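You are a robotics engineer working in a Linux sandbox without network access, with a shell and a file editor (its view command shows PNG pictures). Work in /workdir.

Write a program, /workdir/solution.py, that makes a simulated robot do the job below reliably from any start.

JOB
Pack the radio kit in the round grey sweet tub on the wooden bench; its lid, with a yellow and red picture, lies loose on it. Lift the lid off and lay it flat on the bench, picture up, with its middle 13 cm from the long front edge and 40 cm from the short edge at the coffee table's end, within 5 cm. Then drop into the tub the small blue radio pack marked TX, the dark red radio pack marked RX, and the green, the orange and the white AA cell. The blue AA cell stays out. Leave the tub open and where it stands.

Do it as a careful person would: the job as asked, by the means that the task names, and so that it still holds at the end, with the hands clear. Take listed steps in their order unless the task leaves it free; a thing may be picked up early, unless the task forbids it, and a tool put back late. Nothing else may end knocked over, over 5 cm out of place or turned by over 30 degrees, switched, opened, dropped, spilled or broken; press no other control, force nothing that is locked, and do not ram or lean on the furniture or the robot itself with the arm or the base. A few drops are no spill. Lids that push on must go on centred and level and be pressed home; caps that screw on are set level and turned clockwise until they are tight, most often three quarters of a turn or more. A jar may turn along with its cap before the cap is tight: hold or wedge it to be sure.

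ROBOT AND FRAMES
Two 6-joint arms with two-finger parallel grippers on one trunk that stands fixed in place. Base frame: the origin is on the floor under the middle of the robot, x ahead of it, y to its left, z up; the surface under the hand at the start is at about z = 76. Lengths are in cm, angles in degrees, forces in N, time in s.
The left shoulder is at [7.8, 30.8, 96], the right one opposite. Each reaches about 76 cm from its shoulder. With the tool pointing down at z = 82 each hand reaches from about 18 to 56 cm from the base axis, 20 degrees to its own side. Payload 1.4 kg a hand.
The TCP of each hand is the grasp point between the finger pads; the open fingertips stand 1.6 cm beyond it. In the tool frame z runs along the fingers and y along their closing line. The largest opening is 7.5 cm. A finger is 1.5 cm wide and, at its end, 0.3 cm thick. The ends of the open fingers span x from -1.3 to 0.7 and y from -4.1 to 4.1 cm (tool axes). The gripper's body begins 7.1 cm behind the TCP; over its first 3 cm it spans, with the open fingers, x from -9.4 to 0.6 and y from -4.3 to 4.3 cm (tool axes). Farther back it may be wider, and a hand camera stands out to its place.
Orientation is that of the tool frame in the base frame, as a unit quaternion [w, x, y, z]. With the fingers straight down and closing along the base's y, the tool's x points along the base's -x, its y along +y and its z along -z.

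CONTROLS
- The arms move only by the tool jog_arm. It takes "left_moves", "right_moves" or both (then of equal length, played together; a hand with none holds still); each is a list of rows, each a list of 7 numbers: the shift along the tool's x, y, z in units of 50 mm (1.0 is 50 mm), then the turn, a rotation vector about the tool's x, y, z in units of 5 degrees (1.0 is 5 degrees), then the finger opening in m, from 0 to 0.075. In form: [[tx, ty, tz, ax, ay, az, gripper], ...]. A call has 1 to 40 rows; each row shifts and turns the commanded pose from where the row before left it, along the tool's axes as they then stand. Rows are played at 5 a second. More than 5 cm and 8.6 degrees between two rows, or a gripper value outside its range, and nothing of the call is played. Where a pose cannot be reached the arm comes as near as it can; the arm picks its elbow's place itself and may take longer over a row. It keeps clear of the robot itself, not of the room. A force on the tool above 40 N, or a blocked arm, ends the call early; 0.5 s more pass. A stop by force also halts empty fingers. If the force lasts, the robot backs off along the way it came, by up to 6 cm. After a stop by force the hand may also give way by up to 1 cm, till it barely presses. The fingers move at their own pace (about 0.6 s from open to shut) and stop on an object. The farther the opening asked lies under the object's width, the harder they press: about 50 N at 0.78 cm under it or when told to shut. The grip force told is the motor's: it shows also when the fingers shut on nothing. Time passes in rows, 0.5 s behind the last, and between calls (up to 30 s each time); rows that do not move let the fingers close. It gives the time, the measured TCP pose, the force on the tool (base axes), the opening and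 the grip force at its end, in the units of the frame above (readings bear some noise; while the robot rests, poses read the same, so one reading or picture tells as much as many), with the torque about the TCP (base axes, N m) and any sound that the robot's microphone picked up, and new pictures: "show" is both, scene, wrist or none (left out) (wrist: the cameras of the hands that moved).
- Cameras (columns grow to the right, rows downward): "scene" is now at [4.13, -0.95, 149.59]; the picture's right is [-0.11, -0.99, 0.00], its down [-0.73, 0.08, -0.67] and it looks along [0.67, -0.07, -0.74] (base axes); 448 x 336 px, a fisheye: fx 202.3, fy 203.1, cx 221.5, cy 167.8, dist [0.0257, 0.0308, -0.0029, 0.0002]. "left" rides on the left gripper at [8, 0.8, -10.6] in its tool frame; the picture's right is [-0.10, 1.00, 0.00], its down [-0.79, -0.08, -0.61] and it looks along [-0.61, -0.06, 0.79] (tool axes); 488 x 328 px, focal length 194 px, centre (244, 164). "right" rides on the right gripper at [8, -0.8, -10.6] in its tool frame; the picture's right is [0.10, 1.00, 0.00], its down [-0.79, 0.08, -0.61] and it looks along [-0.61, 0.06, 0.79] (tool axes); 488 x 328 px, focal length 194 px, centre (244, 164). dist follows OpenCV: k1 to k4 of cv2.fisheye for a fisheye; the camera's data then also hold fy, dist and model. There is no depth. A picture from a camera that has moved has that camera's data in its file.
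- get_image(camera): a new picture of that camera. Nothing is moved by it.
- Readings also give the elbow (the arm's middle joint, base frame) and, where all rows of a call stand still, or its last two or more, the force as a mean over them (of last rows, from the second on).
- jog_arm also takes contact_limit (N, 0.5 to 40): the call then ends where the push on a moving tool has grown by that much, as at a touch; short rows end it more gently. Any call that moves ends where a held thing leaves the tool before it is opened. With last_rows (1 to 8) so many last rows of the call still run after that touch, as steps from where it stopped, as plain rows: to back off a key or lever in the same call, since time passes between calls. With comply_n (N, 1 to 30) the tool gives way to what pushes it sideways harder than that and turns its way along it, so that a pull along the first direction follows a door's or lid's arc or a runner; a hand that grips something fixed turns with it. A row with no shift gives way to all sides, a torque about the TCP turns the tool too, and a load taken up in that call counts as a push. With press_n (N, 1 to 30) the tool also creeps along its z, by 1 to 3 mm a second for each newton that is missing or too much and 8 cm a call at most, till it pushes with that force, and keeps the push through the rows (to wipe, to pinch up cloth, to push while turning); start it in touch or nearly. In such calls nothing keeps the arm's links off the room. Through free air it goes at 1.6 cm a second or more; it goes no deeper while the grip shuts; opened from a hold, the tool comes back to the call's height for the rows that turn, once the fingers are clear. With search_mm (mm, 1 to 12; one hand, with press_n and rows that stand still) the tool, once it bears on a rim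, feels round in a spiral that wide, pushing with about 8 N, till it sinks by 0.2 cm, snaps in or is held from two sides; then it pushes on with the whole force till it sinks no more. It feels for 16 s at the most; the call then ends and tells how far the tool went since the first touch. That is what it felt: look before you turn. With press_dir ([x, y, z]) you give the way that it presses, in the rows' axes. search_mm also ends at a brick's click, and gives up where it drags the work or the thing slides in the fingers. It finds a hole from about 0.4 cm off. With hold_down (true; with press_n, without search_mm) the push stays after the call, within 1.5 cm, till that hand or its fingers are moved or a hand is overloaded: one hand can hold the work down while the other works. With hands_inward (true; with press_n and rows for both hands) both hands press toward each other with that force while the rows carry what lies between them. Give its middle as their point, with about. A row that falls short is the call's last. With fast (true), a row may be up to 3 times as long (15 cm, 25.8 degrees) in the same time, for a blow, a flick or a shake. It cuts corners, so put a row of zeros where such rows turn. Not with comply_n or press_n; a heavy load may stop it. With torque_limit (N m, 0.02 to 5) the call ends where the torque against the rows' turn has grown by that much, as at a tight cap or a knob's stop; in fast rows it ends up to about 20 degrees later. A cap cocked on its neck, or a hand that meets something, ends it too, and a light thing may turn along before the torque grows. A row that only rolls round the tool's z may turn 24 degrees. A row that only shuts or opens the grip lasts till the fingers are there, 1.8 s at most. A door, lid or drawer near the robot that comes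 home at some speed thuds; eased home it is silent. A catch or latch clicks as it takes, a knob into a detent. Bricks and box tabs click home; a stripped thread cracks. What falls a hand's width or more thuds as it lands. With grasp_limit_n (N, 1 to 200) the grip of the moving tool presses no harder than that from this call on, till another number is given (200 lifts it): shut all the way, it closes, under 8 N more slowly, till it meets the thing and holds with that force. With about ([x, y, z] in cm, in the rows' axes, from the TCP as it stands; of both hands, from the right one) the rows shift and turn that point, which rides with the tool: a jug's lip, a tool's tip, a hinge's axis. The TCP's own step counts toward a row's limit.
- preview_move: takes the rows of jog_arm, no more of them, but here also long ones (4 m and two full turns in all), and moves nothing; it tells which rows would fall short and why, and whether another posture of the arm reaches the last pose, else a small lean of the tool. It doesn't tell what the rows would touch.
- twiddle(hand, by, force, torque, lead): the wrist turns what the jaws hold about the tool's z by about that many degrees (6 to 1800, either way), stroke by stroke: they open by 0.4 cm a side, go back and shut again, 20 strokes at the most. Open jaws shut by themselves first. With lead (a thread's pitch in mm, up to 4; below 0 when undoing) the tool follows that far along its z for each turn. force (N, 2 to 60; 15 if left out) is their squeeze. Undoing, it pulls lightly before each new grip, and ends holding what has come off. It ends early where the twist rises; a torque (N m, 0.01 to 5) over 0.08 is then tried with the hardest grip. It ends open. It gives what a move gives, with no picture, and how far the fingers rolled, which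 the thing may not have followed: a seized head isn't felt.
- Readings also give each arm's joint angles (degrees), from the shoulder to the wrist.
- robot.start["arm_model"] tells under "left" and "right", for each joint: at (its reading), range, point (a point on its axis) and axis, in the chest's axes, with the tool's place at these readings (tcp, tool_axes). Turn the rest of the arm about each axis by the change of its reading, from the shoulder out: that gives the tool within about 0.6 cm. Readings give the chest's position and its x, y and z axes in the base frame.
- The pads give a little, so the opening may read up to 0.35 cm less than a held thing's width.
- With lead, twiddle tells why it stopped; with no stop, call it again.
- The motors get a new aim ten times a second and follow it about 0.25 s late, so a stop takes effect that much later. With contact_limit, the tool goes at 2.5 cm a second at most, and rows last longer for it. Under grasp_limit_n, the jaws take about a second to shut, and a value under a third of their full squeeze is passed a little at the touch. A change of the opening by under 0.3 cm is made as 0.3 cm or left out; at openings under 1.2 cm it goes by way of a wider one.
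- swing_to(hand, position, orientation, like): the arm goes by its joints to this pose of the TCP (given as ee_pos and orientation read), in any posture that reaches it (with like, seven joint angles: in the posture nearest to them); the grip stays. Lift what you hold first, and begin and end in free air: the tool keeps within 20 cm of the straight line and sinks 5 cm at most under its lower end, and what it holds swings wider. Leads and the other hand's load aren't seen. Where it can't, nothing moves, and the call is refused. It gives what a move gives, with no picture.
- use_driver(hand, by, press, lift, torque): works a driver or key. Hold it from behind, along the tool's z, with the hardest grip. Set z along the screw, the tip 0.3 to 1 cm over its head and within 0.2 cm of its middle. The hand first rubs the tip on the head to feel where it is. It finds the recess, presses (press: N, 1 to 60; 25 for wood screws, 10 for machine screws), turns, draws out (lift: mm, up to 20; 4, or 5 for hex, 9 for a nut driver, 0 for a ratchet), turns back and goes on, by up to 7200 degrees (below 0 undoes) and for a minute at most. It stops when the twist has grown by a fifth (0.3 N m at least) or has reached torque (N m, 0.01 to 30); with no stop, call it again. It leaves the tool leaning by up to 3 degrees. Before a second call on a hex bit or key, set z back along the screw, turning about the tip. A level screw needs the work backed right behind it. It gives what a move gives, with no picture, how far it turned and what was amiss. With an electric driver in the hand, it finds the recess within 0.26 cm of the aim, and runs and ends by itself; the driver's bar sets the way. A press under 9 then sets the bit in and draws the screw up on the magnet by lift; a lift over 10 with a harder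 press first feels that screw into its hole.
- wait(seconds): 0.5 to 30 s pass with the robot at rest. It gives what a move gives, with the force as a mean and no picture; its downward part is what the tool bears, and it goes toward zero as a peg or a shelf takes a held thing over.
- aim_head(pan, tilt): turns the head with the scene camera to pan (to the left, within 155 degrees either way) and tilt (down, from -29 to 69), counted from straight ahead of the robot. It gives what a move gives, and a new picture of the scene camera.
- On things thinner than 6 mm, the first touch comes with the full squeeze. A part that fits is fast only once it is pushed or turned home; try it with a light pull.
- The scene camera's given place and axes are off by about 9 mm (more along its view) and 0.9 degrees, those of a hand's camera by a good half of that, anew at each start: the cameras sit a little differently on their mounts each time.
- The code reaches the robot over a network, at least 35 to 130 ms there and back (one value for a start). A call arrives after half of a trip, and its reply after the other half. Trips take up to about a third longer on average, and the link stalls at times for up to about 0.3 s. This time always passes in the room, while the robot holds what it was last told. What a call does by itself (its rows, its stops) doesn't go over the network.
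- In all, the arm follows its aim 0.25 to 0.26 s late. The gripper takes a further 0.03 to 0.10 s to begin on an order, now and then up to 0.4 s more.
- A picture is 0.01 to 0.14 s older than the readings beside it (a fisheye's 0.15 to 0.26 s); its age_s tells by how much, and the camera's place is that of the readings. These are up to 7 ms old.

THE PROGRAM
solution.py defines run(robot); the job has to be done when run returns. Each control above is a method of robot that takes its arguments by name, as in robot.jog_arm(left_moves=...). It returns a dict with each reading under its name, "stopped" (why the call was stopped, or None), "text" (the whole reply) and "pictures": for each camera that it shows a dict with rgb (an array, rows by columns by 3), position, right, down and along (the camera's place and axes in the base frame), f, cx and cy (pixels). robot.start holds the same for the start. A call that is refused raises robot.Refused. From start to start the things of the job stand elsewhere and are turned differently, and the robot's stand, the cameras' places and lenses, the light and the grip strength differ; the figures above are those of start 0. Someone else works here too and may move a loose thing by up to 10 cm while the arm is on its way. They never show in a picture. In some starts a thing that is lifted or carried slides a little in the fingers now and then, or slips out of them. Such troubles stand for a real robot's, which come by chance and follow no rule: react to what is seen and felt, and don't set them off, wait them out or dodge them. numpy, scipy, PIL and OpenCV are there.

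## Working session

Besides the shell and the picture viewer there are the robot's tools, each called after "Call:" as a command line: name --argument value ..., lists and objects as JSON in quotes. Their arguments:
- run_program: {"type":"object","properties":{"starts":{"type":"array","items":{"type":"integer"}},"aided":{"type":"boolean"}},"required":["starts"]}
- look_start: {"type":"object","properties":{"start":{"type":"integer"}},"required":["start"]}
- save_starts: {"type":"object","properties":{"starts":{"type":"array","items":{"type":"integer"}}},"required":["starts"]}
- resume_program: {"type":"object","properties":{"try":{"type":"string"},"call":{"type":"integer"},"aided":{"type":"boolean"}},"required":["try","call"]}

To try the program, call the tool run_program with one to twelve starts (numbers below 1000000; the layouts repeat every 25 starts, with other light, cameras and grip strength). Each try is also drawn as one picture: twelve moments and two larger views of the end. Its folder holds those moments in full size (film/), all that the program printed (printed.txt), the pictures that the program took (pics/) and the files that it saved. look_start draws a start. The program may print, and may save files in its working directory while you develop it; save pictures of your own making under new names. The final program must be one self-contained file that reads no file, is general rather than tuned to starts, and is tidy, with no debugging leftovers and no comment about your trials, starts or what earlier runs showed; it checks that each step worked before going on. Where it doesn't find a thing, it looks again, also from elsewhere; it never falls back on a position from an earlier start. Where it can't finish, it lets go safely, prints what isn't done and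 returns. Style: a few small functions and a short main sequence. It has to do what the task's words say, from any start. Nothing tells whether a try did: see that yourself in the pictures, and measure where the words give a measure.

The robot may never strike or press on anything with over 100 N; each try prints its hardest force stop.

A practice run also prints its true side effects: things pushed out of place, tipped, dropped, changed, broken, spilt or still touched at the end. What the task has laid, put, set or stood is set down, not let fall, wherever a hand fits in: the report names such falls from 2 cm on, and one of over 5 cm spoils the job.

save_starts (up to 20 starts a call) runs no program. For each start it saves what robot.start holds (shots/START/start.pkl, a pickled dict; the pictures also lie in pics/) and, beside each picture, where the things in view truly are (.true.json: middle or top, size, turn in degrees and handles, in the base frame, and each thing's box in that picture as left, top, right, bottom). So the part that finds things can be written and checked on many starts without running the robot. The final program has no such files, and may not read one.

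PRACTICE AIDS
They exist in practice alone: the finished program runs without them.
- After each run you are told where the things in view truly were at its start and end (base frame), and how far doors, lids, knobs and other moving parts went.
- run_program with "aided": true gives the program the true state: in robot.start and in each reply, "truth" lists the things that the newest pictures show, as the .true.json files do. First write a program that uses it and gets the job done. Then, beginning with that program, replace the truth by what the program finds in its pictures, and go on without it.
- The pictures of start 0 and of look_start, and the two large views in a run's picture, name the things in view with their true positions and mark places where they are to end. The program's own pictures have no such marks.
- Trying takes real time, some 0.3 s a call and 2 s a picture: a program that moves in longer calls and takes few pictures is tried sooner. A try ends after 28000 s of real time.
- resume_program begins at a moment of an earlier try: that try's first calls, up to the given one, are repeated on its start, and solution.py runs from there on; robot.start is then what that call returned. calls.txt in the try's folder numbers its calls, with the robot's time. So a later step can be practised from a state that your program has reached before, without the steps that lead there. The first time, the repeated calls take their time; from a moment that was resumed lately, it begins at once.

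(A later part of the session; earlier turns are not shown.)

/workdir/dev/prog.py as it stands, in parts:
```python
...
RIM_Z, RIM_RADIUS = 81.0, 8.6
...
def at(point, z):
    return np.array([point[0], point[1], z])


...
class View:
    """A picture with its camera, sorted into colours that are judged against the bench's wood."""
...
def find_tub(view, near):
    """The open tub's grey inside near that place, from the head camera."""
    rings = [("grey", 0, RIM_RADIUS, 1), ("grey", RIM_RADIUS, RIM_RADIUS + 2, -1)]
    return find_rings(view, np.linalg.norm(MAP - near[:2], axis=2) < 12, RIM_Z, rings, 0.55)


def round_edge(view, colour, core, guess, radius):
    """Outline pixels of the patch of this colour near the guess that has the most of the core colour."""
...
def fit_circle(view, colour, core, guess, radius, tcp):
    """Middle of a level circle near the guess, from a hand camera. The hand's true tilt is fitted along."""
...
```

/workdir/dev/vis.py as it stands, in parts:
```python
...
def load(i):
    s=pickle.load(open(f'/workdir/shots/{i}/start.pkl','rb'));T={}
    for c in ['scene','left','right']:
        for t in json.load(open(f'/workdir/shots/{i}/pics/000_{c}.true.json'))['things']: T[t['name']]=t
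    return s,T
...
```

```bash
cd /workdir; awk '$1>=85 && $1<=200' runs/018_start35/trace.txt | cut -c1-230
```

```text
 85   mv locate x1 [ 33.07 -23.7   96.81] err [ 0.07  0.3  -0.19] w 0.0 F [2.4, 0.9, -0.5]  
 86 find_item [(([ 44.12, -16.03]), 4)] | true [43.5, -17.0, 77.3] 0 t90
 87   mv close_in x1 [ 40.08 -16.64  89.46] err [ 0.06 -0.33  0.83] w 5.01 F [2.4, 0.4, 1.8]  
 88 find_item [(([ 44.29, -15.91]), 2)] | true [43.5, -17.0, 77.3] 0 t90
 89   mv close_in x1 [ 41.55 -16.22  84.1 ] err [-0.18 -0.2  -0.3 ] w 5.01 F [-0.7, -0.3, 0.8]  
 90 find_item [(([ 43.93, -16.19]), 1)] | true [43.5, -17.0, 77.3] 0 t90
 92   mv close_in x2 [ 42.27 -16.17  81.79] err [-0.02  0.06 -0.07] w 5.01 F [0.2, -0.1, 0.9]  
 93 find_item [(([ 43.51, -16.23]), 5)] | true [43.5, -17.0, 77.3] 0 t90
 94   mv grasp x1 [ 43.03 -16.46  78.44] err [-0.08 -0.2  -0.  ] w 5.01 F [-3.5, -0.5, 1.5]  
 95   mv grasp x1 [ 43.06 -16.46  78.37] err [ 0.03  0.   -0.07] w 3.29 F [-3.6, -0.5, 0.5]  held [-0.  -0.6  1.1] t90
 97   mv rise x2 [ 42.96 -16.55  88.03] err [-0.1  -0.09  0.03] w 3.29 F [0.4, -0.5, -1.9]  held [ 0.  -0.6  1.2] t90
 97 grasp True | true [43.4, -17.1, 86.9] 0 t90
 99   mv put_in x2 [35.62 -5.93 88.2 ] err [0.35 0.04 0.2 ] w 3.29 F [-0.9, -0.8, 0.5]  held [-1.3 -0.5  1.6] t94
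100   mv put_in x1 [32.92 -5.68 78.57] err [-0.07 -0.06 -0.08] w 3.29 F [0.2, -0.4, 1.9]  held [-1.6 -0.6  1.5] t94
101   mv put_in x1 [34.25 -4.43 78.58] err [-0.24 -0.13 -0.07] w 3.29 F [-2.2, -4.0, 0.6]  held [-1.6 -0.6  1.5] t94
102   mv put_in x1 [34.29 -4.46 78.58] err [ 0.04 -0.03  0.  ] w 3.77 F [-2.7, -3.3, 0.9]  
102    !! INJECT at wall
103   mv rise x1 [34.22 -4.59 87.07] err [-0.07 -0.13 -0.93] w 3.77 F [1.5, -0.1, -1.2]  
104   mv locate x1 [ 43.82 -29.78  94.57] err [-0.18  0.22  0.57] w 0.0 F [-5.6, 1.2, -1.4]  
105 find_item [(([35.16, -6.75]), -58)] | true [35.0, -6.4, 77.3] -53 t90
106   mv close_in x1 [ 37.36 -10.52  88.96] err [ 0.27 -0.01  0.33] w 4.99 F [-0.5, -0.4, 0.8]  
107 find_item [(([34.07, -3.04]), -52)] | true [35.0, -6.4, 77.3] -53 t90
108   mv close_in x1 [33.81 -6.14 84.58] err [-0.14  0.    0.18] w 4.99 F [2.0, 1.1, 0.7]  
109 find_item [(([33.67, -2.66]), -51)] | true [35.0, -6.4, 77.3] -53 t90
110   mv close_in x1 [33.2  -4.61 82.02] err [0.12 0.25 0.16] w 4.99 F [0.4, -1.1, 2.0]  
111 find_item [(([33.51, -2.68]), -53)] | true [35.0, -6.4, 77.3] -53 t90
112   mv grasp x1 [32.86 -4.8  81.37] err [-0.09 -0.05 -0.22] w 4.99 F [0.6, -0.5, 0.9]  
113   mv grasp x1 [34.2  -4.05 81.45] err [-0.24 -0.14 -0.14] w 4.99 F [-4.3, -3.1, 0.0]  
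114   mv grasp x1 [34.05 -2.91 78.69] err [0.3  0.08 0.25] w 4.99 F [1.6, 0.9, 2.5]  
115   mv grasp x1 [34.   -2.9  78.66] err [-0.05  0.01 -0.03] w 3.33 F [-0.2, -1.2, 2.7]  held [3.8 0.9 0.1] t90
116    !! stopped in row 6 (right hand): the held thing left the tool; the commanded pose is now the measured one 
117   mv rise x2 [33.83 -3.06 87.35] err [-0.17 -0.16 -0.65] w 0.0 F [0.9, 0.6, -1.9]  
117 grasp False | true [37.4, -5.3, 77.6] 68 t90
118   mv locate x1 [ 41.89 -11.72  94.96] err [-0.11  0.28  0.96] w 0.0 F [-7.5, -3.0, -2.7]  
119 find_item [(([38.03, -2.75]), -75)] | true [37.4, -5.3, 77.6] 68 t90
120   mv close_in x1 [37.34 -9.15 88.03] err [ 0.29 -0.26 -0.6 ] w 4.99 F [3.7, 2.4, -0.3]  
121 find_item [(([37.08, -0.65]), -70)] | true [37.4, -5.3, 77.6] 68 t90
123   mv close_in x2 [35.24 -4.52 84.25] err [-0.1  -0.01 -0.15] w 4.99 F [-0.2, -0.8, 1.1]  
124 find_item [(([36.71, -0.36]), -73)] | true [37.4, -5.3, 77.6] 68 t90
125   mv close_in x1 [34.47 -3.15 81.97] err [-0.02  0.07  0.11] w 4.99 F [0.2, -1.6, 2.2]  
126 find_item [(([36.74, -0.56]), -69)] | true [37.4, -5.3, 77.6] 68 t90
127   mv grasp x1 [34.55 -3.4  81.6 ] err [-0.07 -0.04  0.01] w 4.99 F [-2.8, -1.4, 2.1]  
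129   mv grasp x2 [37.29 -2.1  81.47] err [-0.   -0.1  -0.12] w 4.99 F [-4.3, -2.2, -0.4]  
131   mv grasp x2 [37.06 -0.69 78.31] err [0.22 0.13 0.17] w 4.97 F [1.3, -0.2, 3.2]  
132    !!  [('heard', 'click, click')]
132   mv grasp x1 [37.1  -0.45 78.27] err [ 0.04  0.24 -0.04] w 2.67 F [-0.3, -1.1, 3.0]  held [ 4.5  0.6 -1.1] t90
134   mv rise x2 [37.07 -0.48 88.09] err [-0.03 -0.03  0.09] w 2.67 F [-0.7, -0.3, -2.9]  held [ 4.4  0.6 -0.9] t90
134 grasp True | true [38.1, -4.8, 87.4] -73 t90
135   mv look x1 [40.18  0.39 90.07] err [0.04 0.24 1.07] w 2.67 F [0.4, -1.1, -0.9]  held [ 3.7 -0.9 -0.6] t91
136 fit_circle None | true [48.4, 4.6, 78.5] -2 t0
138   mv put_in x2 [43.03  1.71 85.09] err [0.24 0.22 0.09] w 2.67 F [-5.2, -3.1, -0.7]  held [ 3.7 -0.7 -0.6] t92
139    !! stopped in row 8 (right hand): the force on the tool changed by as much as was asked; the commanded pose now lies on the row's line, as far along as the tool got 
139   mv put_in x1 [43.07  1.78 83.24] err [0.28 0.29 4.01] w 2.67 F [-3.5, -2.8, -0.4] FAIL held [ 3.4 -0.9 -1. ] t101
140   mv put_in x1 [43.07  1.75 83.23] err [ 0.   -0.03 -0.01] w 3.77 F [-3.1, -3.2, -0.6]  
141   mv rise x1 [43.01  1.64 86.84] err [-0.06 -0.11 -1.16] w 3.77 F [-0.6, -0.1, -1.8]  
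141 put_in True
142   mv look x1 [40.36  0.11 89.36] err [ 0.22 -0.04  0.36] w 3.77 F [3.5, 2.7, -0.4]  
143 fit_circle None | true [48.5, 4.7, 78.5] -3 t0
143 shows_in_tub True | true [36.9, -4.2, 77.6] 45 t90
143 packed True | true [36.9, -4.2, 77.6] 45 t90
143 ===== green cell
144   mv locate x1 [ 32.9  -23.75  97.3 ] err [-0.1   0.25  0.3 ] w 0.0 F [-1.1, 0.9, -1.2]  
145 find_item [(([ 31.41, -24.82]), 8)] | true [29.6, -25.3, 76.7] 8 t0
146   mv close_in x1 [ 30.08 -25.17  88.67] err [-0.09 -0.16  0.04] w 3.4 F [2.7, 0.6, 0.0]  
147 find_item [(([ 30.99, -24.91]), 11)] | true [29.6, -25.3, 76.7] 8 t0
148   mv close_in x1 [ 30.44 -25.08  83.94] err [ 0.17 -0.03  0.28] w 3.4 F [-1.9, -0.6, 2.1]  
149 find_item [(([ 30.72, -24.78]), 8)] | true [29.6, -25.3, 76.7] 8 t0
150   mv close_in x1 [ 30.37 -24.91  80.73] err [ 0.07 -0.07  0.05] w 3.4 F [1.2, -1.0, 0.9]  
151 find_item [(([ 30.33, -24.79]), 10)] | true [29.6, -25.3, 76.7] 8 t0
152   mv grasp x1 [ 30.13 -24.81  78.19] err [-0.04  0.01  0.03] w 3.4 F [-0.6, -1.1, 1.3]  
153   mv grasp x1 [ 30.32 -24.81  77.6 ] err [ 0.06 -0.01  0.29] w 2.14 F [-1.2, -1.0, 4.6]  
154   mv grasp x1 [ 30.35 -24.81  77.6 ] err [0.03 0.   0.  ] w 1.31 F [-1.4, -1.0, 5.9]  held [ 0.9 -0.4  0.8] t0
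155   mv grasp x1 [ 29.79 -24.92  79.18] err [-0.56 -0.11 -0.92] w 1.31 F [-0.1, -1.2, -3.0]  held [ 0.8 -0.4  0.9] t1
156   mv rise x1 [ 39.67 -24.73  88.53] err [0.02 0.19 0.53] w 1.31 F [-5.4, -1.4, -0.5]  held [ 0.9 -0.   0.9] t0
156 grasp True | true [38.9, -24.9, 87.5] 8 t0
157   mv put_in x1 [48.69 -5.63 88.05] err [0.21 0.15 0.05] w 1.31 F [-4.5, -4.2, -0.4]  held [ 0.9 -1.   1.4] t14
158   mv put_in x1 [48.84 -6.65 79.2 ] err [0.07 0.16 0.55] w 1.31 F [-0.3, -0.2, 1.5]  held [ 1.  -0.8  1.3] t14
159   mv put_in x1 [48.8  -5.48 78.8 ] err [ 0.03 -0.67  0.15] w 1.31 F [-5.3, -4.2, 2.2]  held [ 0.8 -1.2  1.4] t14
160   mv put_in x1 [48.69 -5.38 78.5 ] err [-0.11  0.1  -0.3 ] w 1.82 F [-3.9, -2.1, -0.4]  
160    !! INJECT at wall
162   mv rise x2 [48.92 -5.17 88.59] err [0.23 0.21 0.59] w 1.82 F [3.5, 2.3, 0.8]  
163   mv locate x1 [ 43.33 -30.04  94.43] err [-0.67 -0.04  0.43] w 0.0 F [-4.7, -0.4, -1.7]  
164 find_item [(([49.41, -6.83]), 6), (([ 74.12, -48.03]), -90)] | true [48.5, -6.9, 76.7] 0 t0
165   mv close_in x1 [45.74 -7.76 88.41] err [ 0.09 -0.03  0.43] w 3.4 F [-1.0, -0.6, 1.1]  
166 find_item [(([50.23, -5.49]), 2)] | true [48.5, -6.9, 76.7] 0 t0
167   mv close_in x1 [48.34 -6.56 83.25] err [-0.25 -0.09 -0.03] w 3.4 F [-6.2, -3.7, 0.3]  
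168 find_item [(([49.97, -5.79]), 2)] | true [48.5, -6.9, 76.7] 0 t0
169   mv close_in x1 [49.29 -6.53 80.38] err [ 0.    0.17 -0.08] w 3.4 F [-3.3, -0.9, 0.6]  
170 find_item [(([49.87, -5.91]), 1)] | true [48.5, -6.9, 76.7] 0 t0
172   mv grasp x2 [48.99 -6.82 80.68] err [ 0.01 -0.05 -0.26] w 3.4 F [3.5, 1.5, -1.0]  
173   mv grasp x1 [48.52 -6.05 81.04] err [ 0.19 -0.12  0.1 ] w 3.4 F [2.8, 0.3, -1.1]  
175   mv grasp x2 [49.3  -5.85 78.31] err [-0.01  0.07  0.07] w 3.4 F [-5.5, -3.4, 0.8]  
176   mv grasp x1 [49.54 -5.74 78.2 ] err [-0.08  0.18  0.81] w 2.19 F [-6.8, -3.3, 4.8]  
177   mv grasp x1 [49.89 -5.46 78.23] err [0.35 0.28 0.03] w 1.29 F [0.5, 2.2, 5.0]  held [ 1.8 -0.8  1. ] t19
179   mv rise x2 [49.96 -5.51 88.03] err [ 0.07 -0.05  0.03] w 1.29 F [3.3, 1.8, -0.3]  held [ 1.8 -0.8  1.2] t19
179 grasp True | true [48.7, -6.3, 86.3] -1 t19
180   mv look x1 [40.44  0.19 89.15] err [0.3  0.04 0.15] w 1.29 F [4.6, 4.0, 0.1]  held [ 2.3 -1.1  1. ] t18
181 fit_circle None | true [48.6, 5.6, 78.5] -2 t0
183   mv put_in x2 [46.09 -1.81 85.04] err [ 0.03 -0.03  0.04] w 1.29 F [-5.2, -3.7, -0.8]  held [ 2.3 -0.6  0.9] t18
184    !! stopped in row 8 (right hand): the force on the tool changed by as much as was asked; the commanded pose now lies on the row's line, as far along as the tool got 
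184   mv put_in x1 [46.16 -1.76 83.43] err [0.1  0.02 4.47] w 1.29 F [-2.8, -2.2, 1.1] FAIL held [ 2.4 -0.8  0.9] t17
185   mv put_in x1 [46.19 -1.73 83.45] err [0.03 0.03 0.02] w 2.37 F [-0.6, -0.1, 0.8]  
186   mv rise x1 [46.08 -1.86 87.07] err [-0.11 -0.13 -0.93] w 2.37 F [4.6, 4.3, -0.3]  
186 put_in True
187   mv look x1 [40.37  0.23 89.19] err [0.23 0.08 0.19] w 2.37 F [5.0, 3.8, 0.5]  
188 fit_circle None | true [48.6, 5.6, 78.5] -2 t0
188 shows_in_tub True | true [42.3, -6.4, 76.7] 54 t144
188 packed True | true [42.3, -6.4, 76.7] 54 t144
188 ===== orange cell
189   mv locate x1 [ 32.78 -24.04  96.86] err [-0.22 -0.04 -0.14] w 0.0 F [2.9, 0.9, 0.7]  
190 find_item [(([ 53.69, -32.26]), 7)] | true [50.7, -33.1, 76.7] 8 t0
191   mv close_in x1 [ 49.29 -32.69  88.47] err [-0.33  0.08  0.49] w 3.4 F [-5.3, 0.4, 0.6]  
192 find_item [(([ 52.56, -33.4 ]), 10)] | true [50.7, -33.1, 76.7] 8 t0
193   mv close_in x1 [ 50.4  -33.74  83.35] err [0.2  0.07 0.07] w 3.4 F [-7.3, 2.9, 0.4]  
194 find_item [(([ 52.1 , -33.43]), 10)] | true [50.7, -33.1, 76.7] 8 t0
196   mv close_in x2 [ 50.83 -33.65  80.42] err [ 0.07  0.02 -0.04] w 3.4 F [-0.1, -0.2, 1.2]  
197 find_item [(([ 51.97, -33.18]), 10)] | true [50.7, -33.1, 76.7] 8 t0
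199   mv grasp x2 [ 51.54 -33.33  78.16] err [ 0.12 -0.06 -0.08] w 3.4 F [-1.3, -0.9, 1.4]  
200   mv grasp x1 [ 51.95 -33.36  78.05] err [ 0.23 -0.14  0.66] w 2.14 F [-5.6, 0.8, 4.0]  
```

View /workdir/runs/018_start35/film.png

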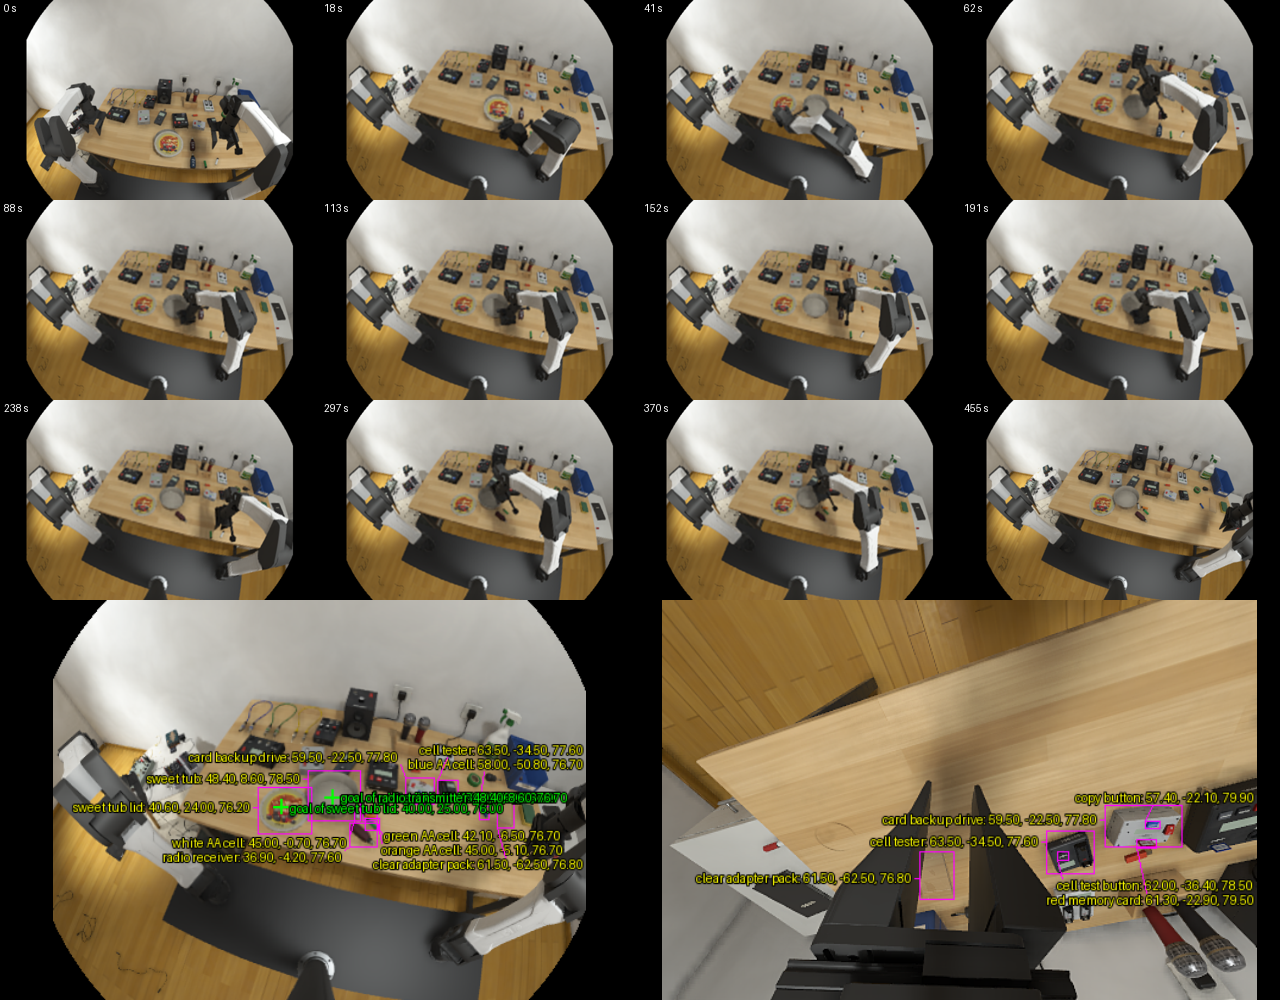

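```bash
cd /workdir; cat dev/look.py; python dev/look.py runs/018_start35 105 107 109 111 126 136; awk '$1>=38 && $1<=85' runs/018_start35/trace.txt | cut -c1-200
```

```text
# look.py run n1 n2 ... : wrist pictures of those calls, with the colour masks beneath
import sys,pickle
from prog import *
COL=dict(wood=(120,100,70),grey=(255,255,255),blue=(0,80,255),red=(255,0,0),green=(0,255,0),orange=(255,140,0))
L={l[0]:l for l in pickle.load(open(f'../runs/{sys.argv[1]}/log.pkl','rb'))};a=[];b=[]
for n in sys.argv[2:]:
    pic=L[int(n)][3];v=View(pic);o=np.zeros_like(pic['rgb'])
    for k in COL:o[v.masks[k]]=COL[k]
    im=pic['rgb'].copy();cv2.putText(im,n,(3,14),0,.5,(0,255,255));a.append(im[:220,54:434]);b.append(o[:220,54:434])
cv2.imwrite('/tmp/m2.png',np.vstack([np.hstack(a),np.hstack(b)])[...,::-1])
 38 find_item [(([ 31.82, -15.63]), 4)] | true [31.5, -17.0, 77.3] 0 t90
 39   mv close_in x1 [ 30.4  -15.65  82.04] err [-0.05  0.07  0.09] w 5.06 F [0.6, 0.2, 1.3]  
 40 find_item [(([ 31.96, -15.9 ]), 2)] | true [31.5, -17.0, 77.3] 0 t90
 41   mv grasp x1 [ 31.65 -16.    78.47] err [ 0.01 -0.09  0.04] w 5.06 F [-0.4, -0.9, 1.8]  
 42   mv grasp x1 [ 31.59 -16.08  78.37] err [-0.06 -0.08 -0.1 ] w 3.27 F [-0.6, 1.5, 0.3]  held [ 0.4 -0.8  0.9] t90
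 43   mv grasp x1 [ 31.12 -16.36  80.31] err [-0.47 -0.28 -0.56] w 3.27 F [-0.7, 0.3, -3.2]  held [ 0.4 -0.8  0.9] t89
 44   mv rise x1 [ 38.89 -16.4   88.46] err [ 0.35 -0.04  0.46] w 3.27 F [-4.3, -0.4, -1.0]  held [ 0.5 -0.6  1. ] t90
 44 grasp True | true [38.7, -17.0, 87.4] -1 t90
 45   mv put_in x1 [35.08 -8.06 88.16] err [ 0.08 -0.27  0.16] w 3.27 F [0.0, -0.2, -1.2]  held [1.4 0.6 0.5] t96
 46   mv put_in x1 [33.79 -7.58 78.88] err [0.27 0.35 0.27] w 3.27 F [-0.2, -1.4, 2.4]  held [1.6 0.8 0.5] t96
 47   mv put_in x1 [34.54 -6.82 78.69] err [-0.34 -0.37  0.08] w 3.27 F [-3.0, -2.8, 3.4]  held [1.6 0.8 0.4] t95
 48   mv put_in x1 [34.69 -6.7  78.72] err [0.15 0.12 0.03] w 3.75 F [-2.0, -2.3, 1.7]  
 48    !! INJECT at wall
 49   mv rise x1 [34.62 -6.92 86.94] err [-0.07 -0.22 -1.06] w 3.75 F [-3.4, -2.6, -2.1]  
 50   mv locate x1 [ 43.94 -29.44  94.48] err [-0.06  0.56  0.48] w 0.0 F [-5.8, 0.3, -1.7]  
 51 find_item [(([ 35.58, -10.07]), -59)] | true [34.5, -8.5, 77.3] -59 t90
 52   mv close_in x1 [ 37.9  -13.87  88.46] err [ 0.23 -0.26 -0.17] w 4.99 F [3.8, 0.9, 0.1]  
 53 find_item [(([34.93, -7.26]), -58)] | true [34.5, -8.5, 77.3] -59 t90
 54   mv close_in x1 [ 35.76 -10.09  84.96] err [0.05 0.07 0.56] w 4.99 F [-1.0, -1.5, 2.9]  
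 55 find_item [(([34.76, -7.05]), -57)] | true [34.5, -8.5, 77.3] -59 t90
 56   mv close_in x1 [35.06 -9.1  81.77] err [ 0.06  0.09 -0.09] w 4.99 F [0.7, 0.1, 2.3]  
 57 find_item [(([34.43, -6.78]), -60)] | true [34.5, -8.5, 77.3] -59 t90
 60   mv grasp x3 [34.5  -8.86 81.31] err [-0.03 -0.01 -0.28] w 4.99 F [0.4, 1.2, -0.7]  
 63   mv grasp x3 [35.12 -8.2  81.49] err [-0.08 -0.08 -0.1 ] w 4.99 F [-3.0, -2.2, 0.7]  
 65   mv grasp x2 [34.68 -6.96 78.38] err [ 0.05  0.16 -0.06] w 4.99 F [-0.2, -0.2, 1.1]  
 66   mv grasp x1 [34.61 -7.02 78.18] err [-0.07 -0.06 -0.2 ] w 3.27 F [1.5, 0.3, 2.0]  held [1.4 0.7 0.3] t90
 67    !! stopped in row 6 (right hand): the held thing left the tool; the commanded pose is now the measured one [('heard', 'thud')]
 68   mv rise x2 [34.46 -7.19 87.42] err [-0.15 -0.17 -0.58] w 0.0 F [4.7, 1.5, -1.1]  
 68 grasp False | true [18.3, -7.9, 6.0] -22 t87
 69   mv locate x1 [ 41.93 -11.62  94.93] err [-0.07  0.38  0.93] w 0.0 F [-6.1, -3.0, -2.0]  
 70 find_item [] | true [18.3, -7.9, 6.0] -22 t87
 71   mv locate x1 [ 31.6  -44.    94.96] err [-0.4   0.   -0.04] w 0.0 F [-1.0, 0.6, -0.1]  
 72 find_item [] | true [18.3, -7.9, 6.0] -22 t87
 73   mv locate x1 [30.21 -6.09 94.42] err [ 0.21 -0.09  0.42] w 0.0 F [-3.1, -4.3, -0.4]  
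 74 find_item [] | true [18.3, -7.9, 6.0] -22 t87
 75   mv locate x1 [37.96  8.07 94.97] err [-0.04  0.07 -0.03] w 0.0 F [-5.7, -7.1, -2.2]  
 76 find_item [] | true [18.3, -7.9, 6.0] -22 t87
 77   mv locate x1 [ 33.4  -23.92  96.93] err [ 0.4   0.08 -0.07] w 0.0 F [4.2, 1.2, 1.3]  
 78 find_item [] | true [18.3, -7.9, 6.0] -22 t87
 79   mv locate x1 [ 43.74 -30.05  94.41] err [-0.26 -0.05  0.41] w 0.0 F [-6.0, 0.6, -2.2]  
 80 find_item [] | true [18.3, -7.9, 6.0] -22 t87
 81   mv locate x1 [ 42.23 -12.18  94.16] err [ 0.23 -0.18  0.16] w 0.0 F [-6.2, -4.0, -1.8]  
 82 find_item [] | true [18.3, -7.9, 6.0] -22 t87
 83   mv look x1 [39.1  -0.62 88.28] err [-0.24  0.02 -0.72] w 0.0 F [4.5, 4.2, 0.7]  
 84 fit_circle [43.19  2.74 81.78] | true [43.6, 1.4, 78.5] -2 t0
 84 shows_in_tub False | true [18.3, -7.9, 6.0] -22 t87
 84 packed False | true [18.3, -7.9, 6.0] -22 t87
 84 ===== RX pack
 85   mv locate x1 [ 33.07 -23.7   96.81] err [ 0.07  0.3  -0.19] w 0.0 F [2.4, 0.9, -0.5]  Traceback (most recent call last):
  File "/workdir/dev/look.py", line 5, in <module>
    L={l[0]:l for l in pickle.load(open(f'../runs/{sys.argv[1]}/log.pkl','rb'))};a=[];b=[]
                                   ~~~~^^^^^^^^^^^^^^^^^^^^^^^^^^^^^^^^^^^^^^^
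FileNotFoundError: [Errno 2] No such file or directory: '../runs/runs/018_start35/log.pkl'
```

View /tmp/m2.png

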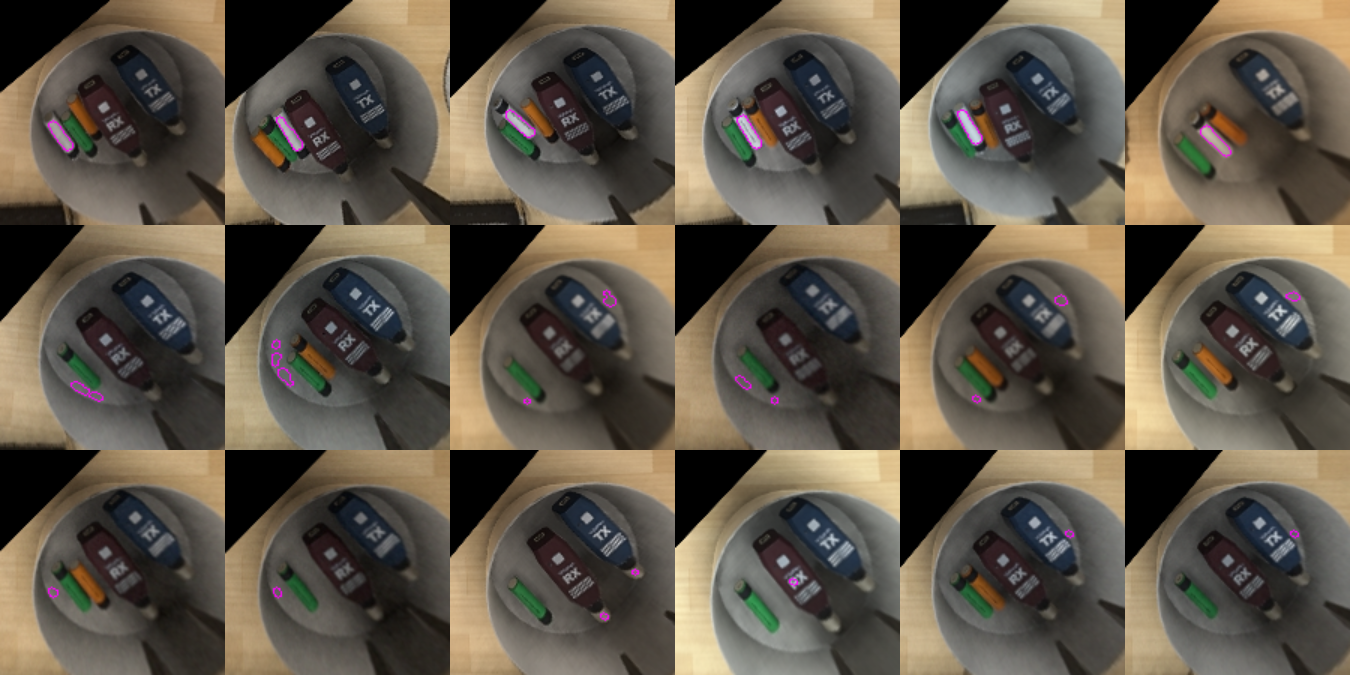

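```bash
cd /workdir/dev; python look.py 018_start35 57 107 111 126 136
```

```text
(no output)
```

View /tmp/m2.png

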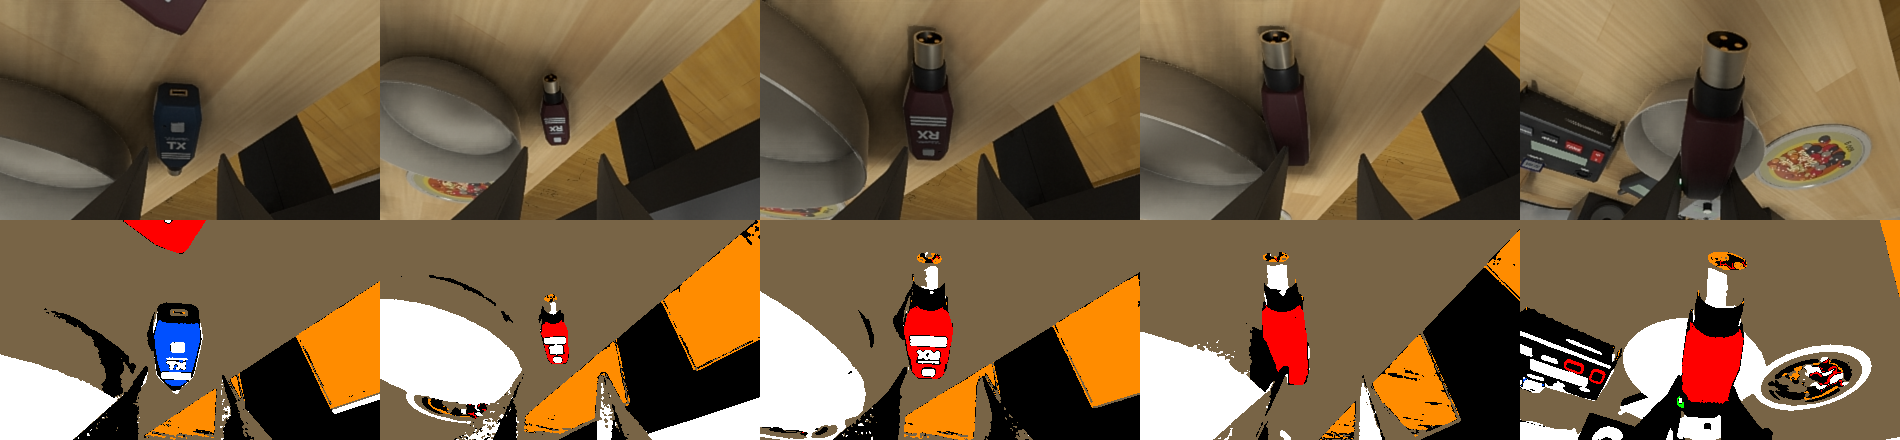

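```bash
cd /workdir; grep -h -B2 -A5 "put_in.*FAIL" runs/018_start3[67]/trace.txt | grep -v '!!' | cut -c1-190; cat dev/t15.py dev/t16.py dev/moved.py; ls runs
```

```text
109   mv put_in x2 [48.23  3.01 84.96] err [ 0.27  0.21 -0.04] w 3.29 F [-6.5, -3.4, -1.1]  held [0.9 1.1 0.9] t83
110   mv put_in x1 [48.13  2.81 79.63] err [0.17 0.01 0.4 ] w 3.29 F [-1.3, -1.2, -1.6] FAIL held [1.  1.  0.9] t84
111   mv put_in x1 [48.1   2.86 79.63] err [-0.03  0.05  0.  ] w 4.4 F [-0.8, -1.7, -1.0]  
112   mv rise x1 [47.85  2.74 86.85] err [-0.25 -0.12 -1.15] w 4.4 F [1.1, 0.2, -2.2]  
112 put_in True
113   mv look x1 [45.49  1.33 89.15] err [ 0.21 -0.19  0.15] w 4.4 F [2.7, 0.8, -1.5]  
114 fit_circle [48.39  4.06 80.56] | true [48.0, 5.1, 78.5] 0 t0
--
163   mv put_in x3 [51.52  0.07 85.19] err [0.18 0.15 0.19] w 1.29 F [0.3, 1.0, -2.2]  held [-0.6  1.   0.8] t66
164   mv put_in x1 [51.46  0.08 85.06] err [0.12 0.16 6.1 ] w 1.29 F [-1.2, -0.6, -2.0] FAIL held [-0.6  1.   0.8] t66
165   mv put_in x1 [51.44  0.08 85.27] err [-0.02  0.    0.21] w 2.39 F [-3.9, -1.8, -1.3]  
166   mv rise x1 [50.66 -0.48 87.06] err [ 0.05 -0.01 -0.94] w 2.39 F [3.1, 2.2, -1.3]  
166 put_in True
167   mv look x1 [45.34  1.81 88.86] err [-0.13 -0.16 -0.14] w 2.39 F [2.2, 1.1, -1.2]  
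168 fit_circle [48.61  4.39 80.59] | true [48.2, 5.5, 78.5] 0 t0
--
216   mv put_in x4 [50.64  1.35 84.9 ] err [ 0.03  0.08 -0.1 ] w 1.25 F [4.7, 2.2, -0.5]  held [-0.2  1.   0.5] t22
217   mv put_in x1 [50.66  1.31 83.98] err [0.05 0.04 4.43] w 1.25 F [-0.5, -0.2, -0.3] FAIL held [-0.1  1.   0.6] t22
218   mv put_in x1 [50.78  1.43 83.99] err [0.12 0.12 0.01] w 2.35 F [2.2, 1.8, 0.4]  
219   mv rise x1 [50.78  1.37 87.15] err [ 0.   -0.06 -0.85] w 2.35 F [3.4, 2.5, -1.0]  
219 put_in True
220   mv look x1 [45.8   2.16 89.23] err [ 0.16 -0.09  0.23] w 2.35 F [5.9, 4.9, -0.5]  
221 fit_circle [48.73  4.68 80.59] | true [48.4, 5.8, 78.5] 0 t0
--
234 grasp True | true [51.8, -29.9, 87.3] 58 t4
239   mv put_in x5 [53.08 -3.55 85.56] err [-0.97 -0.62 -2.44] w 1.27 F [3.5, 2.4, -1.9] FAIL held [-2.   1.2 -0.3] t8
240   mv put_in x1 [54.15 -6.08 77.86] err [0.33 0.28 1.7 ] w 1.26 F [-12.9, -6.6, 0.0]  held [0.2 0.8 1.1] t13
241   mv put_in x1 [54.21 -4.87 77.41] err [ 1.48 -0.19  1.25] w 1.26 F [-2.5, -1.9, 3.0]  held [-0.5  0.6  0.9] t14
242   mv put_in x1 [54.18 -4.77 77.08] err [-0.03  0.1  -0.33] w 1.75 F [-4.5, -3.8, 1.9]  
244   mv rise x2 [54.2  -4.54 88.45] err [0.02 0.23 0.45] w 1.76 F [12.7, 7.1, 1.2]  
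--
211   mv put_in x1 [51.15 -3.66 84.91] err [-0.33  0.03 -0.09] w 1.28 F [-6.5, -2.8, -1.9]  held [-0.2  0.6  0.9] t13
212   mv put_in x1 [51.51 -3.5  83.06] err [0.03 0.19 4.1 ] w 1.28 F [0.7, 1.1, -0.4] FAIL held [-0.2  0.6  1. ] t13
213   mv put_in x1 [51.45 -3.55 83.07] err [-0.06 -0.05  0.01] w 2.38 F [-3.7, -1.8, -1.1]  
214   mv rise x1 [51.31 -3.7  86.94] err [-0.14 -0.15 -1.06] w 2.38 F [1.6, 0.5, -1.1]  
214 put_in True
215   mv look x1 [45.84 -1.32 89.59] err [ 0.06 -0.14  0.59] w 2.38 F [5.1, 3.5, -0.3]  
216 fit_circle [49.48  1.38 80.99] | true [49.2, 2.1, 78.5] 0 t0
--
257   mv put_in x1 [50.85 -2.15 85.02] err [-0.24  0.1   0.02] w 1.29 F [-5.4, -3.7, -1.0]  held [-0.8  0.6  1.1] t1
258   mv put_in x1 [50.82 -2.14 84.59] err [-0.27  0.11  5.03] w 1.29 F [-2.3, 0.0, -1.1] FAIL held [-0.8  0.6  1.2] t1
259   mv put_in x1 [50.86 -2.14 84.6 ] err [0.04 0.   0.01] w 2.4 F [-3.2, -1.4, -1.0]  
260   mv rise x1 [50.95 -2.13 87.37] err [ 0.09  0.01 -0.63] w 2.4 F [0.5, 0.3, -0.7]  
260 put_in True
261   mv look x1 [46.35 -1.03 89.16] err [ 0.16 -0.14  0.16] w 2.4 F [9.9, 6.7, 0.9]  
262 fit_circle [49.55  1.72 81.16] | true [49.2, 2.4, 78.5] 0 t0
# shows_in_tub: false and missed sightings over all logged tub views
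import sys,glob,pickle
from prog import *
N=['radio transmitter','radio receiver','green AA cell','orange AA cell','white AA cell']
from collections import Counter
C=Counter();bad=[]
for d in sorted(glob.glob('../runs/01[0234]*')):
    L=pickle.load(open(d+'/log.pkl','rb'))
    for n,fn,cur,pic,tcp,axes,T in L:
        if fn!='look':continue
        t=np.array(T['sweet tub']['centre'])
        if any(k in T and T[k]['centre'][2]>83 for k in N):continue
        v=View(pic);m=fit_circle(v,'grey','grey',at(t,RIM_Z),RIM_RADIUS,tcp)
        C['fit',m is not None]+=1
        if m is None: continue
        for it,k in zip(ITEMS,N):
            tr=k in T and apart(T[k]['centre'],t)<8;s=bool(shows_in_tub(v,it,m));C[it.colour,bool(tr),s]+=1
            if tr!=s:bad.append((d[-11:],n,it.colour,s))
print(sorted(C.items(),key=str));print(bad[:40])
import sys,glob,pickle
from prog import *
N=['radio transmitter','radio receiver','green AA cell','orange AA cell','white AA cell']
out=[];S=[]
for d in sorted(glob.glob('../runs/01[0234]*')):
    L=pickle.load(open(d+'/log.pkl','rb'))
    for n,fn,cur,pic,tcp,axes,T in L:
        if fn!='look':continue
        t=np.array(T['sweet tub']['centre'])
        if any(k in T and T[k]['centre'][2]>83 for k in N):continue
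        v=View(pic);m=fit_circle(v,'grey','grey',at(t,RIM_Z),RIM_RADIUS,tcp)
        S.append(dict(run=d.split('/')[-1],n=n,cur=cur,pic=pic,tcp=tcp,axes=axes,tub=m,T=T,inside=[k in T and apart(T[k]['centre'],t)<8 for k in N]))
pickle.dump(S,open('tubviews.pkl','wb'))
import sys,glob,pickle,numpy as np
N=['radio transmitter','radio receiver','green AA cell','orange AA cell','white AA cell','blue AA cell','sweet tub lid']
for d in sorted(glob.glob(f'/workdir/runs/{sys.argv[1]}*')):
    try:L=pickle.load(open(d+'/log.pkl','rb'))
    except: continue
    ev=[]
    for a,b in zip(L,L[1:]):
        for n in N:
            if n in a[6] and n in b[6]:
                p,q=np.array(a[6][n]['centre']),np.array(b[6][n]['centre']);t=np.array(b[6]['sweet tub']['centre'])
                if np.linalg.norm(p-q)>1 and q[2]<79 and np.linalg.norm((q-t)[:2])>9 and not (n==N[-1] and p[2]>80): ev.append(f'{n} @{a[0]}-{b[0]} {b[1]} {b[2]} {p}->{q}')
    print(d.split('/')[-1],ev)
002_start1
003_start0
004_start0
005_start0
006_start3
007_start3
008_start12
008_start14
008_start3
008_start5
008_start7
009_start25
009_start28
010_start25
010_start26
010_start27
010_start28
011_start0
012_start29
012_start30
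012_start31
012_start32
012_start33
012_start34
012_start35
012_start36
013_start3
013_start37
013_start38
013_start39
013_start40
013_start41
013_start42
013_start43
013_start44
013_start7
014_start43
014_start50
014_start51
014_start52
014_start53
014_start54
014_start55
014_start56
014_start57
014_start58
014_start59
014_start60
015_start25
015_start26
015_start27
015_start28
015_start29
015_start30
016_start28
016_start29
016_start56
016_start59
017_start31
017_start32
017_start33
017_start34
018_start35
018_start36
018_start37
```

```bash
cd /workdir/dev; cat > t17.py <<'EOF'
# rim fit over all logged tub views (also with a held thing)
import sys,glob,pickle
from prog import *
from collections import Counter
N=['radio transmitter','radio receiver','green AA cell','orange AA cell','white AA cell']
S=[]
for d in sorted(glob.glob('../runs/01[02345678]*')):
    try:L=pickle.load(open(d+'/log.pkl','rb'))
    except:continue
    for n,fn,cur,pic,tcp,axes,T in L:
        if fn!='look':continue
        held=[k for k in N if k in T and T[k]['centre'][2]>83]
        S.append(dict(run=d.split('/')[-1],n=n,cur=cur,pic=pic,tcp=tcp,axes=axes,T=T,held=held[0] if held else ''))
pickle.dump(S,open('tubviews2.pkl','wb'));print(len(S),Counter(s['held'] for s in S))
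EOF
python t17.py; cat > t18.py <<'EOF'
import sys,pickle,time
from prog import *
from collections import Counter
from multiprocessing import Pool
S=pickle.load(open('tubviews2.pkl','rb'))
def f(i):
    s=S[i];t=at(np.array(s['T']['sweet tub']['centre']),RIM_Z);v=View(s['pic'])
    m=fit_circle(v,'grey','grey',t,RIM_RADIUS,s['tcp'])
    g=find_tub(v,t)
    return m,g,t
with Pool(2) as p:R=p.map(f,range(len(S)))
C=Counter();bad=[]
for i,(s,(m,g,t)) in enumerate(zip(S,R)):
    C[s['held'][:9],'fit',m is not None]+=1;C[s['held'][:9],'find',g is not None]+=1
    if m is None:bad.append(i)
for k in sorted(C):print(k,C[k])
e=np.array([m-t for m,g,t in R if m is not None]);print('fit err',e.mean(0),e.std(0),abs(e).max(0))
e=np.array([g-t for m,g,t in R if g is not None]);print('find err',e.mean(0),e.std(0),abs(e).max(0))
print(Counter(S[i]['run'] for i in bad));pickle.dump(bad,open('/tmp/bad.pkl','wb'))
EOF
time python t18.py
```

```text
443 Counter({'': 249, 'green AA cell': 40, 'orange AA cell': 40, 'white AA cell': 40, 'radio transmitter': 37, 'radio receiver': 37})
('', 'find', False) 75
('', 'find', True) 174
('', 'fit', False) 14
('', 'fit', True) 235
('green AA ', 'find', False) 16
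('green AA ', 'find', True) 24
('green AA ', 'fit', False) 6
('green AA ', 'fit', True) 34
('orange AA', 'find', False) 20
('orange AA', 'find', True) 20
('orange AA', 'fit', False) 5
('orange AA', 'fit', True) 35
('radio rec', 'find', False) 15
('radio rec', 'find', True) 22
('radio rec', 'fit', False) 6
('radio rec', 'fit', True) 31
('radio tra', 'find', False) 11
('radio tra', 'find', True) 26
('radio tra', 'fit', False) 1
('radio tra', 'fit', True) 36
('white AA ', 'find', False) 14
('white AA ', 'find', True) 26
('white AA ', 'fit', False) 3
('white AA ', 'fit', True) 37
fit err [-0.02791589  0.07572918  0.22985939] [0.26039131 0.69095972 0.43035319] [1.81617276 2.02028878 2.65772034]
find err [-0.48955479 -0.28613014  0.        ] [0.53840722 0.78752327 0.        ] [1.8  2.15 0.  ]
Counter({'017_start34': 8, '018_start35': 7, '013_start37': 4, '018_start37': 4, '014_start50': 2, '010_start25': 1, '010_start26': 1, '010_start28': 1, '012_start30': 1, '012_start32': 1, '012_start36': 1, '013_start38': 1, '013_start39': 1, '014_start51': 1, '014_start59': 1})
real	0m43.345s
user	1m6.267s
sys	0m9.862s
```

```bash
cd /workdir/dev; cat > t19.py <<'EOF'
import sys,pickle
from prog import *
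S=pickle.load(open('tubviews2.pkl','rb'));bad=pickle.load(open('/tmp/bad.pkl','rb'))
seen={};ims=[]
for i in bad:
    s=S[i];seen[s['run']]=seen.get(s['run'],0)+1
    if seen[s['run']]>2:continue
    v=View(s['pic']);t=at(np.array(s['T']['sweet tub']['centre']),RIM_Z)
    im=s['pic']['rgb'].copy();im=(im*0.7+v.masks['grey'][...,None]*np.array([0,0,70])).astype('u1')
    for p in round_edge(v,'grey','grey',t,RIM_RADIUS):im[int(p[1]),int(p[0])]=(0,255,0)
    cv2.putText(im,f"{s['run']} {s['n']}",(63,14),0,.5,(255,0,0));ims.append(im[:260,54:434])
while len(ims)%5:ims.append(ims[0]*0)
cv2.imwrite('/tmp/m2.png',np.vstack([np.hstack(ims[k:k+5]) for k in range(0,len(ims),5)])[...,::-1])
EOF
python t19.py
```

```text
(no output)
```

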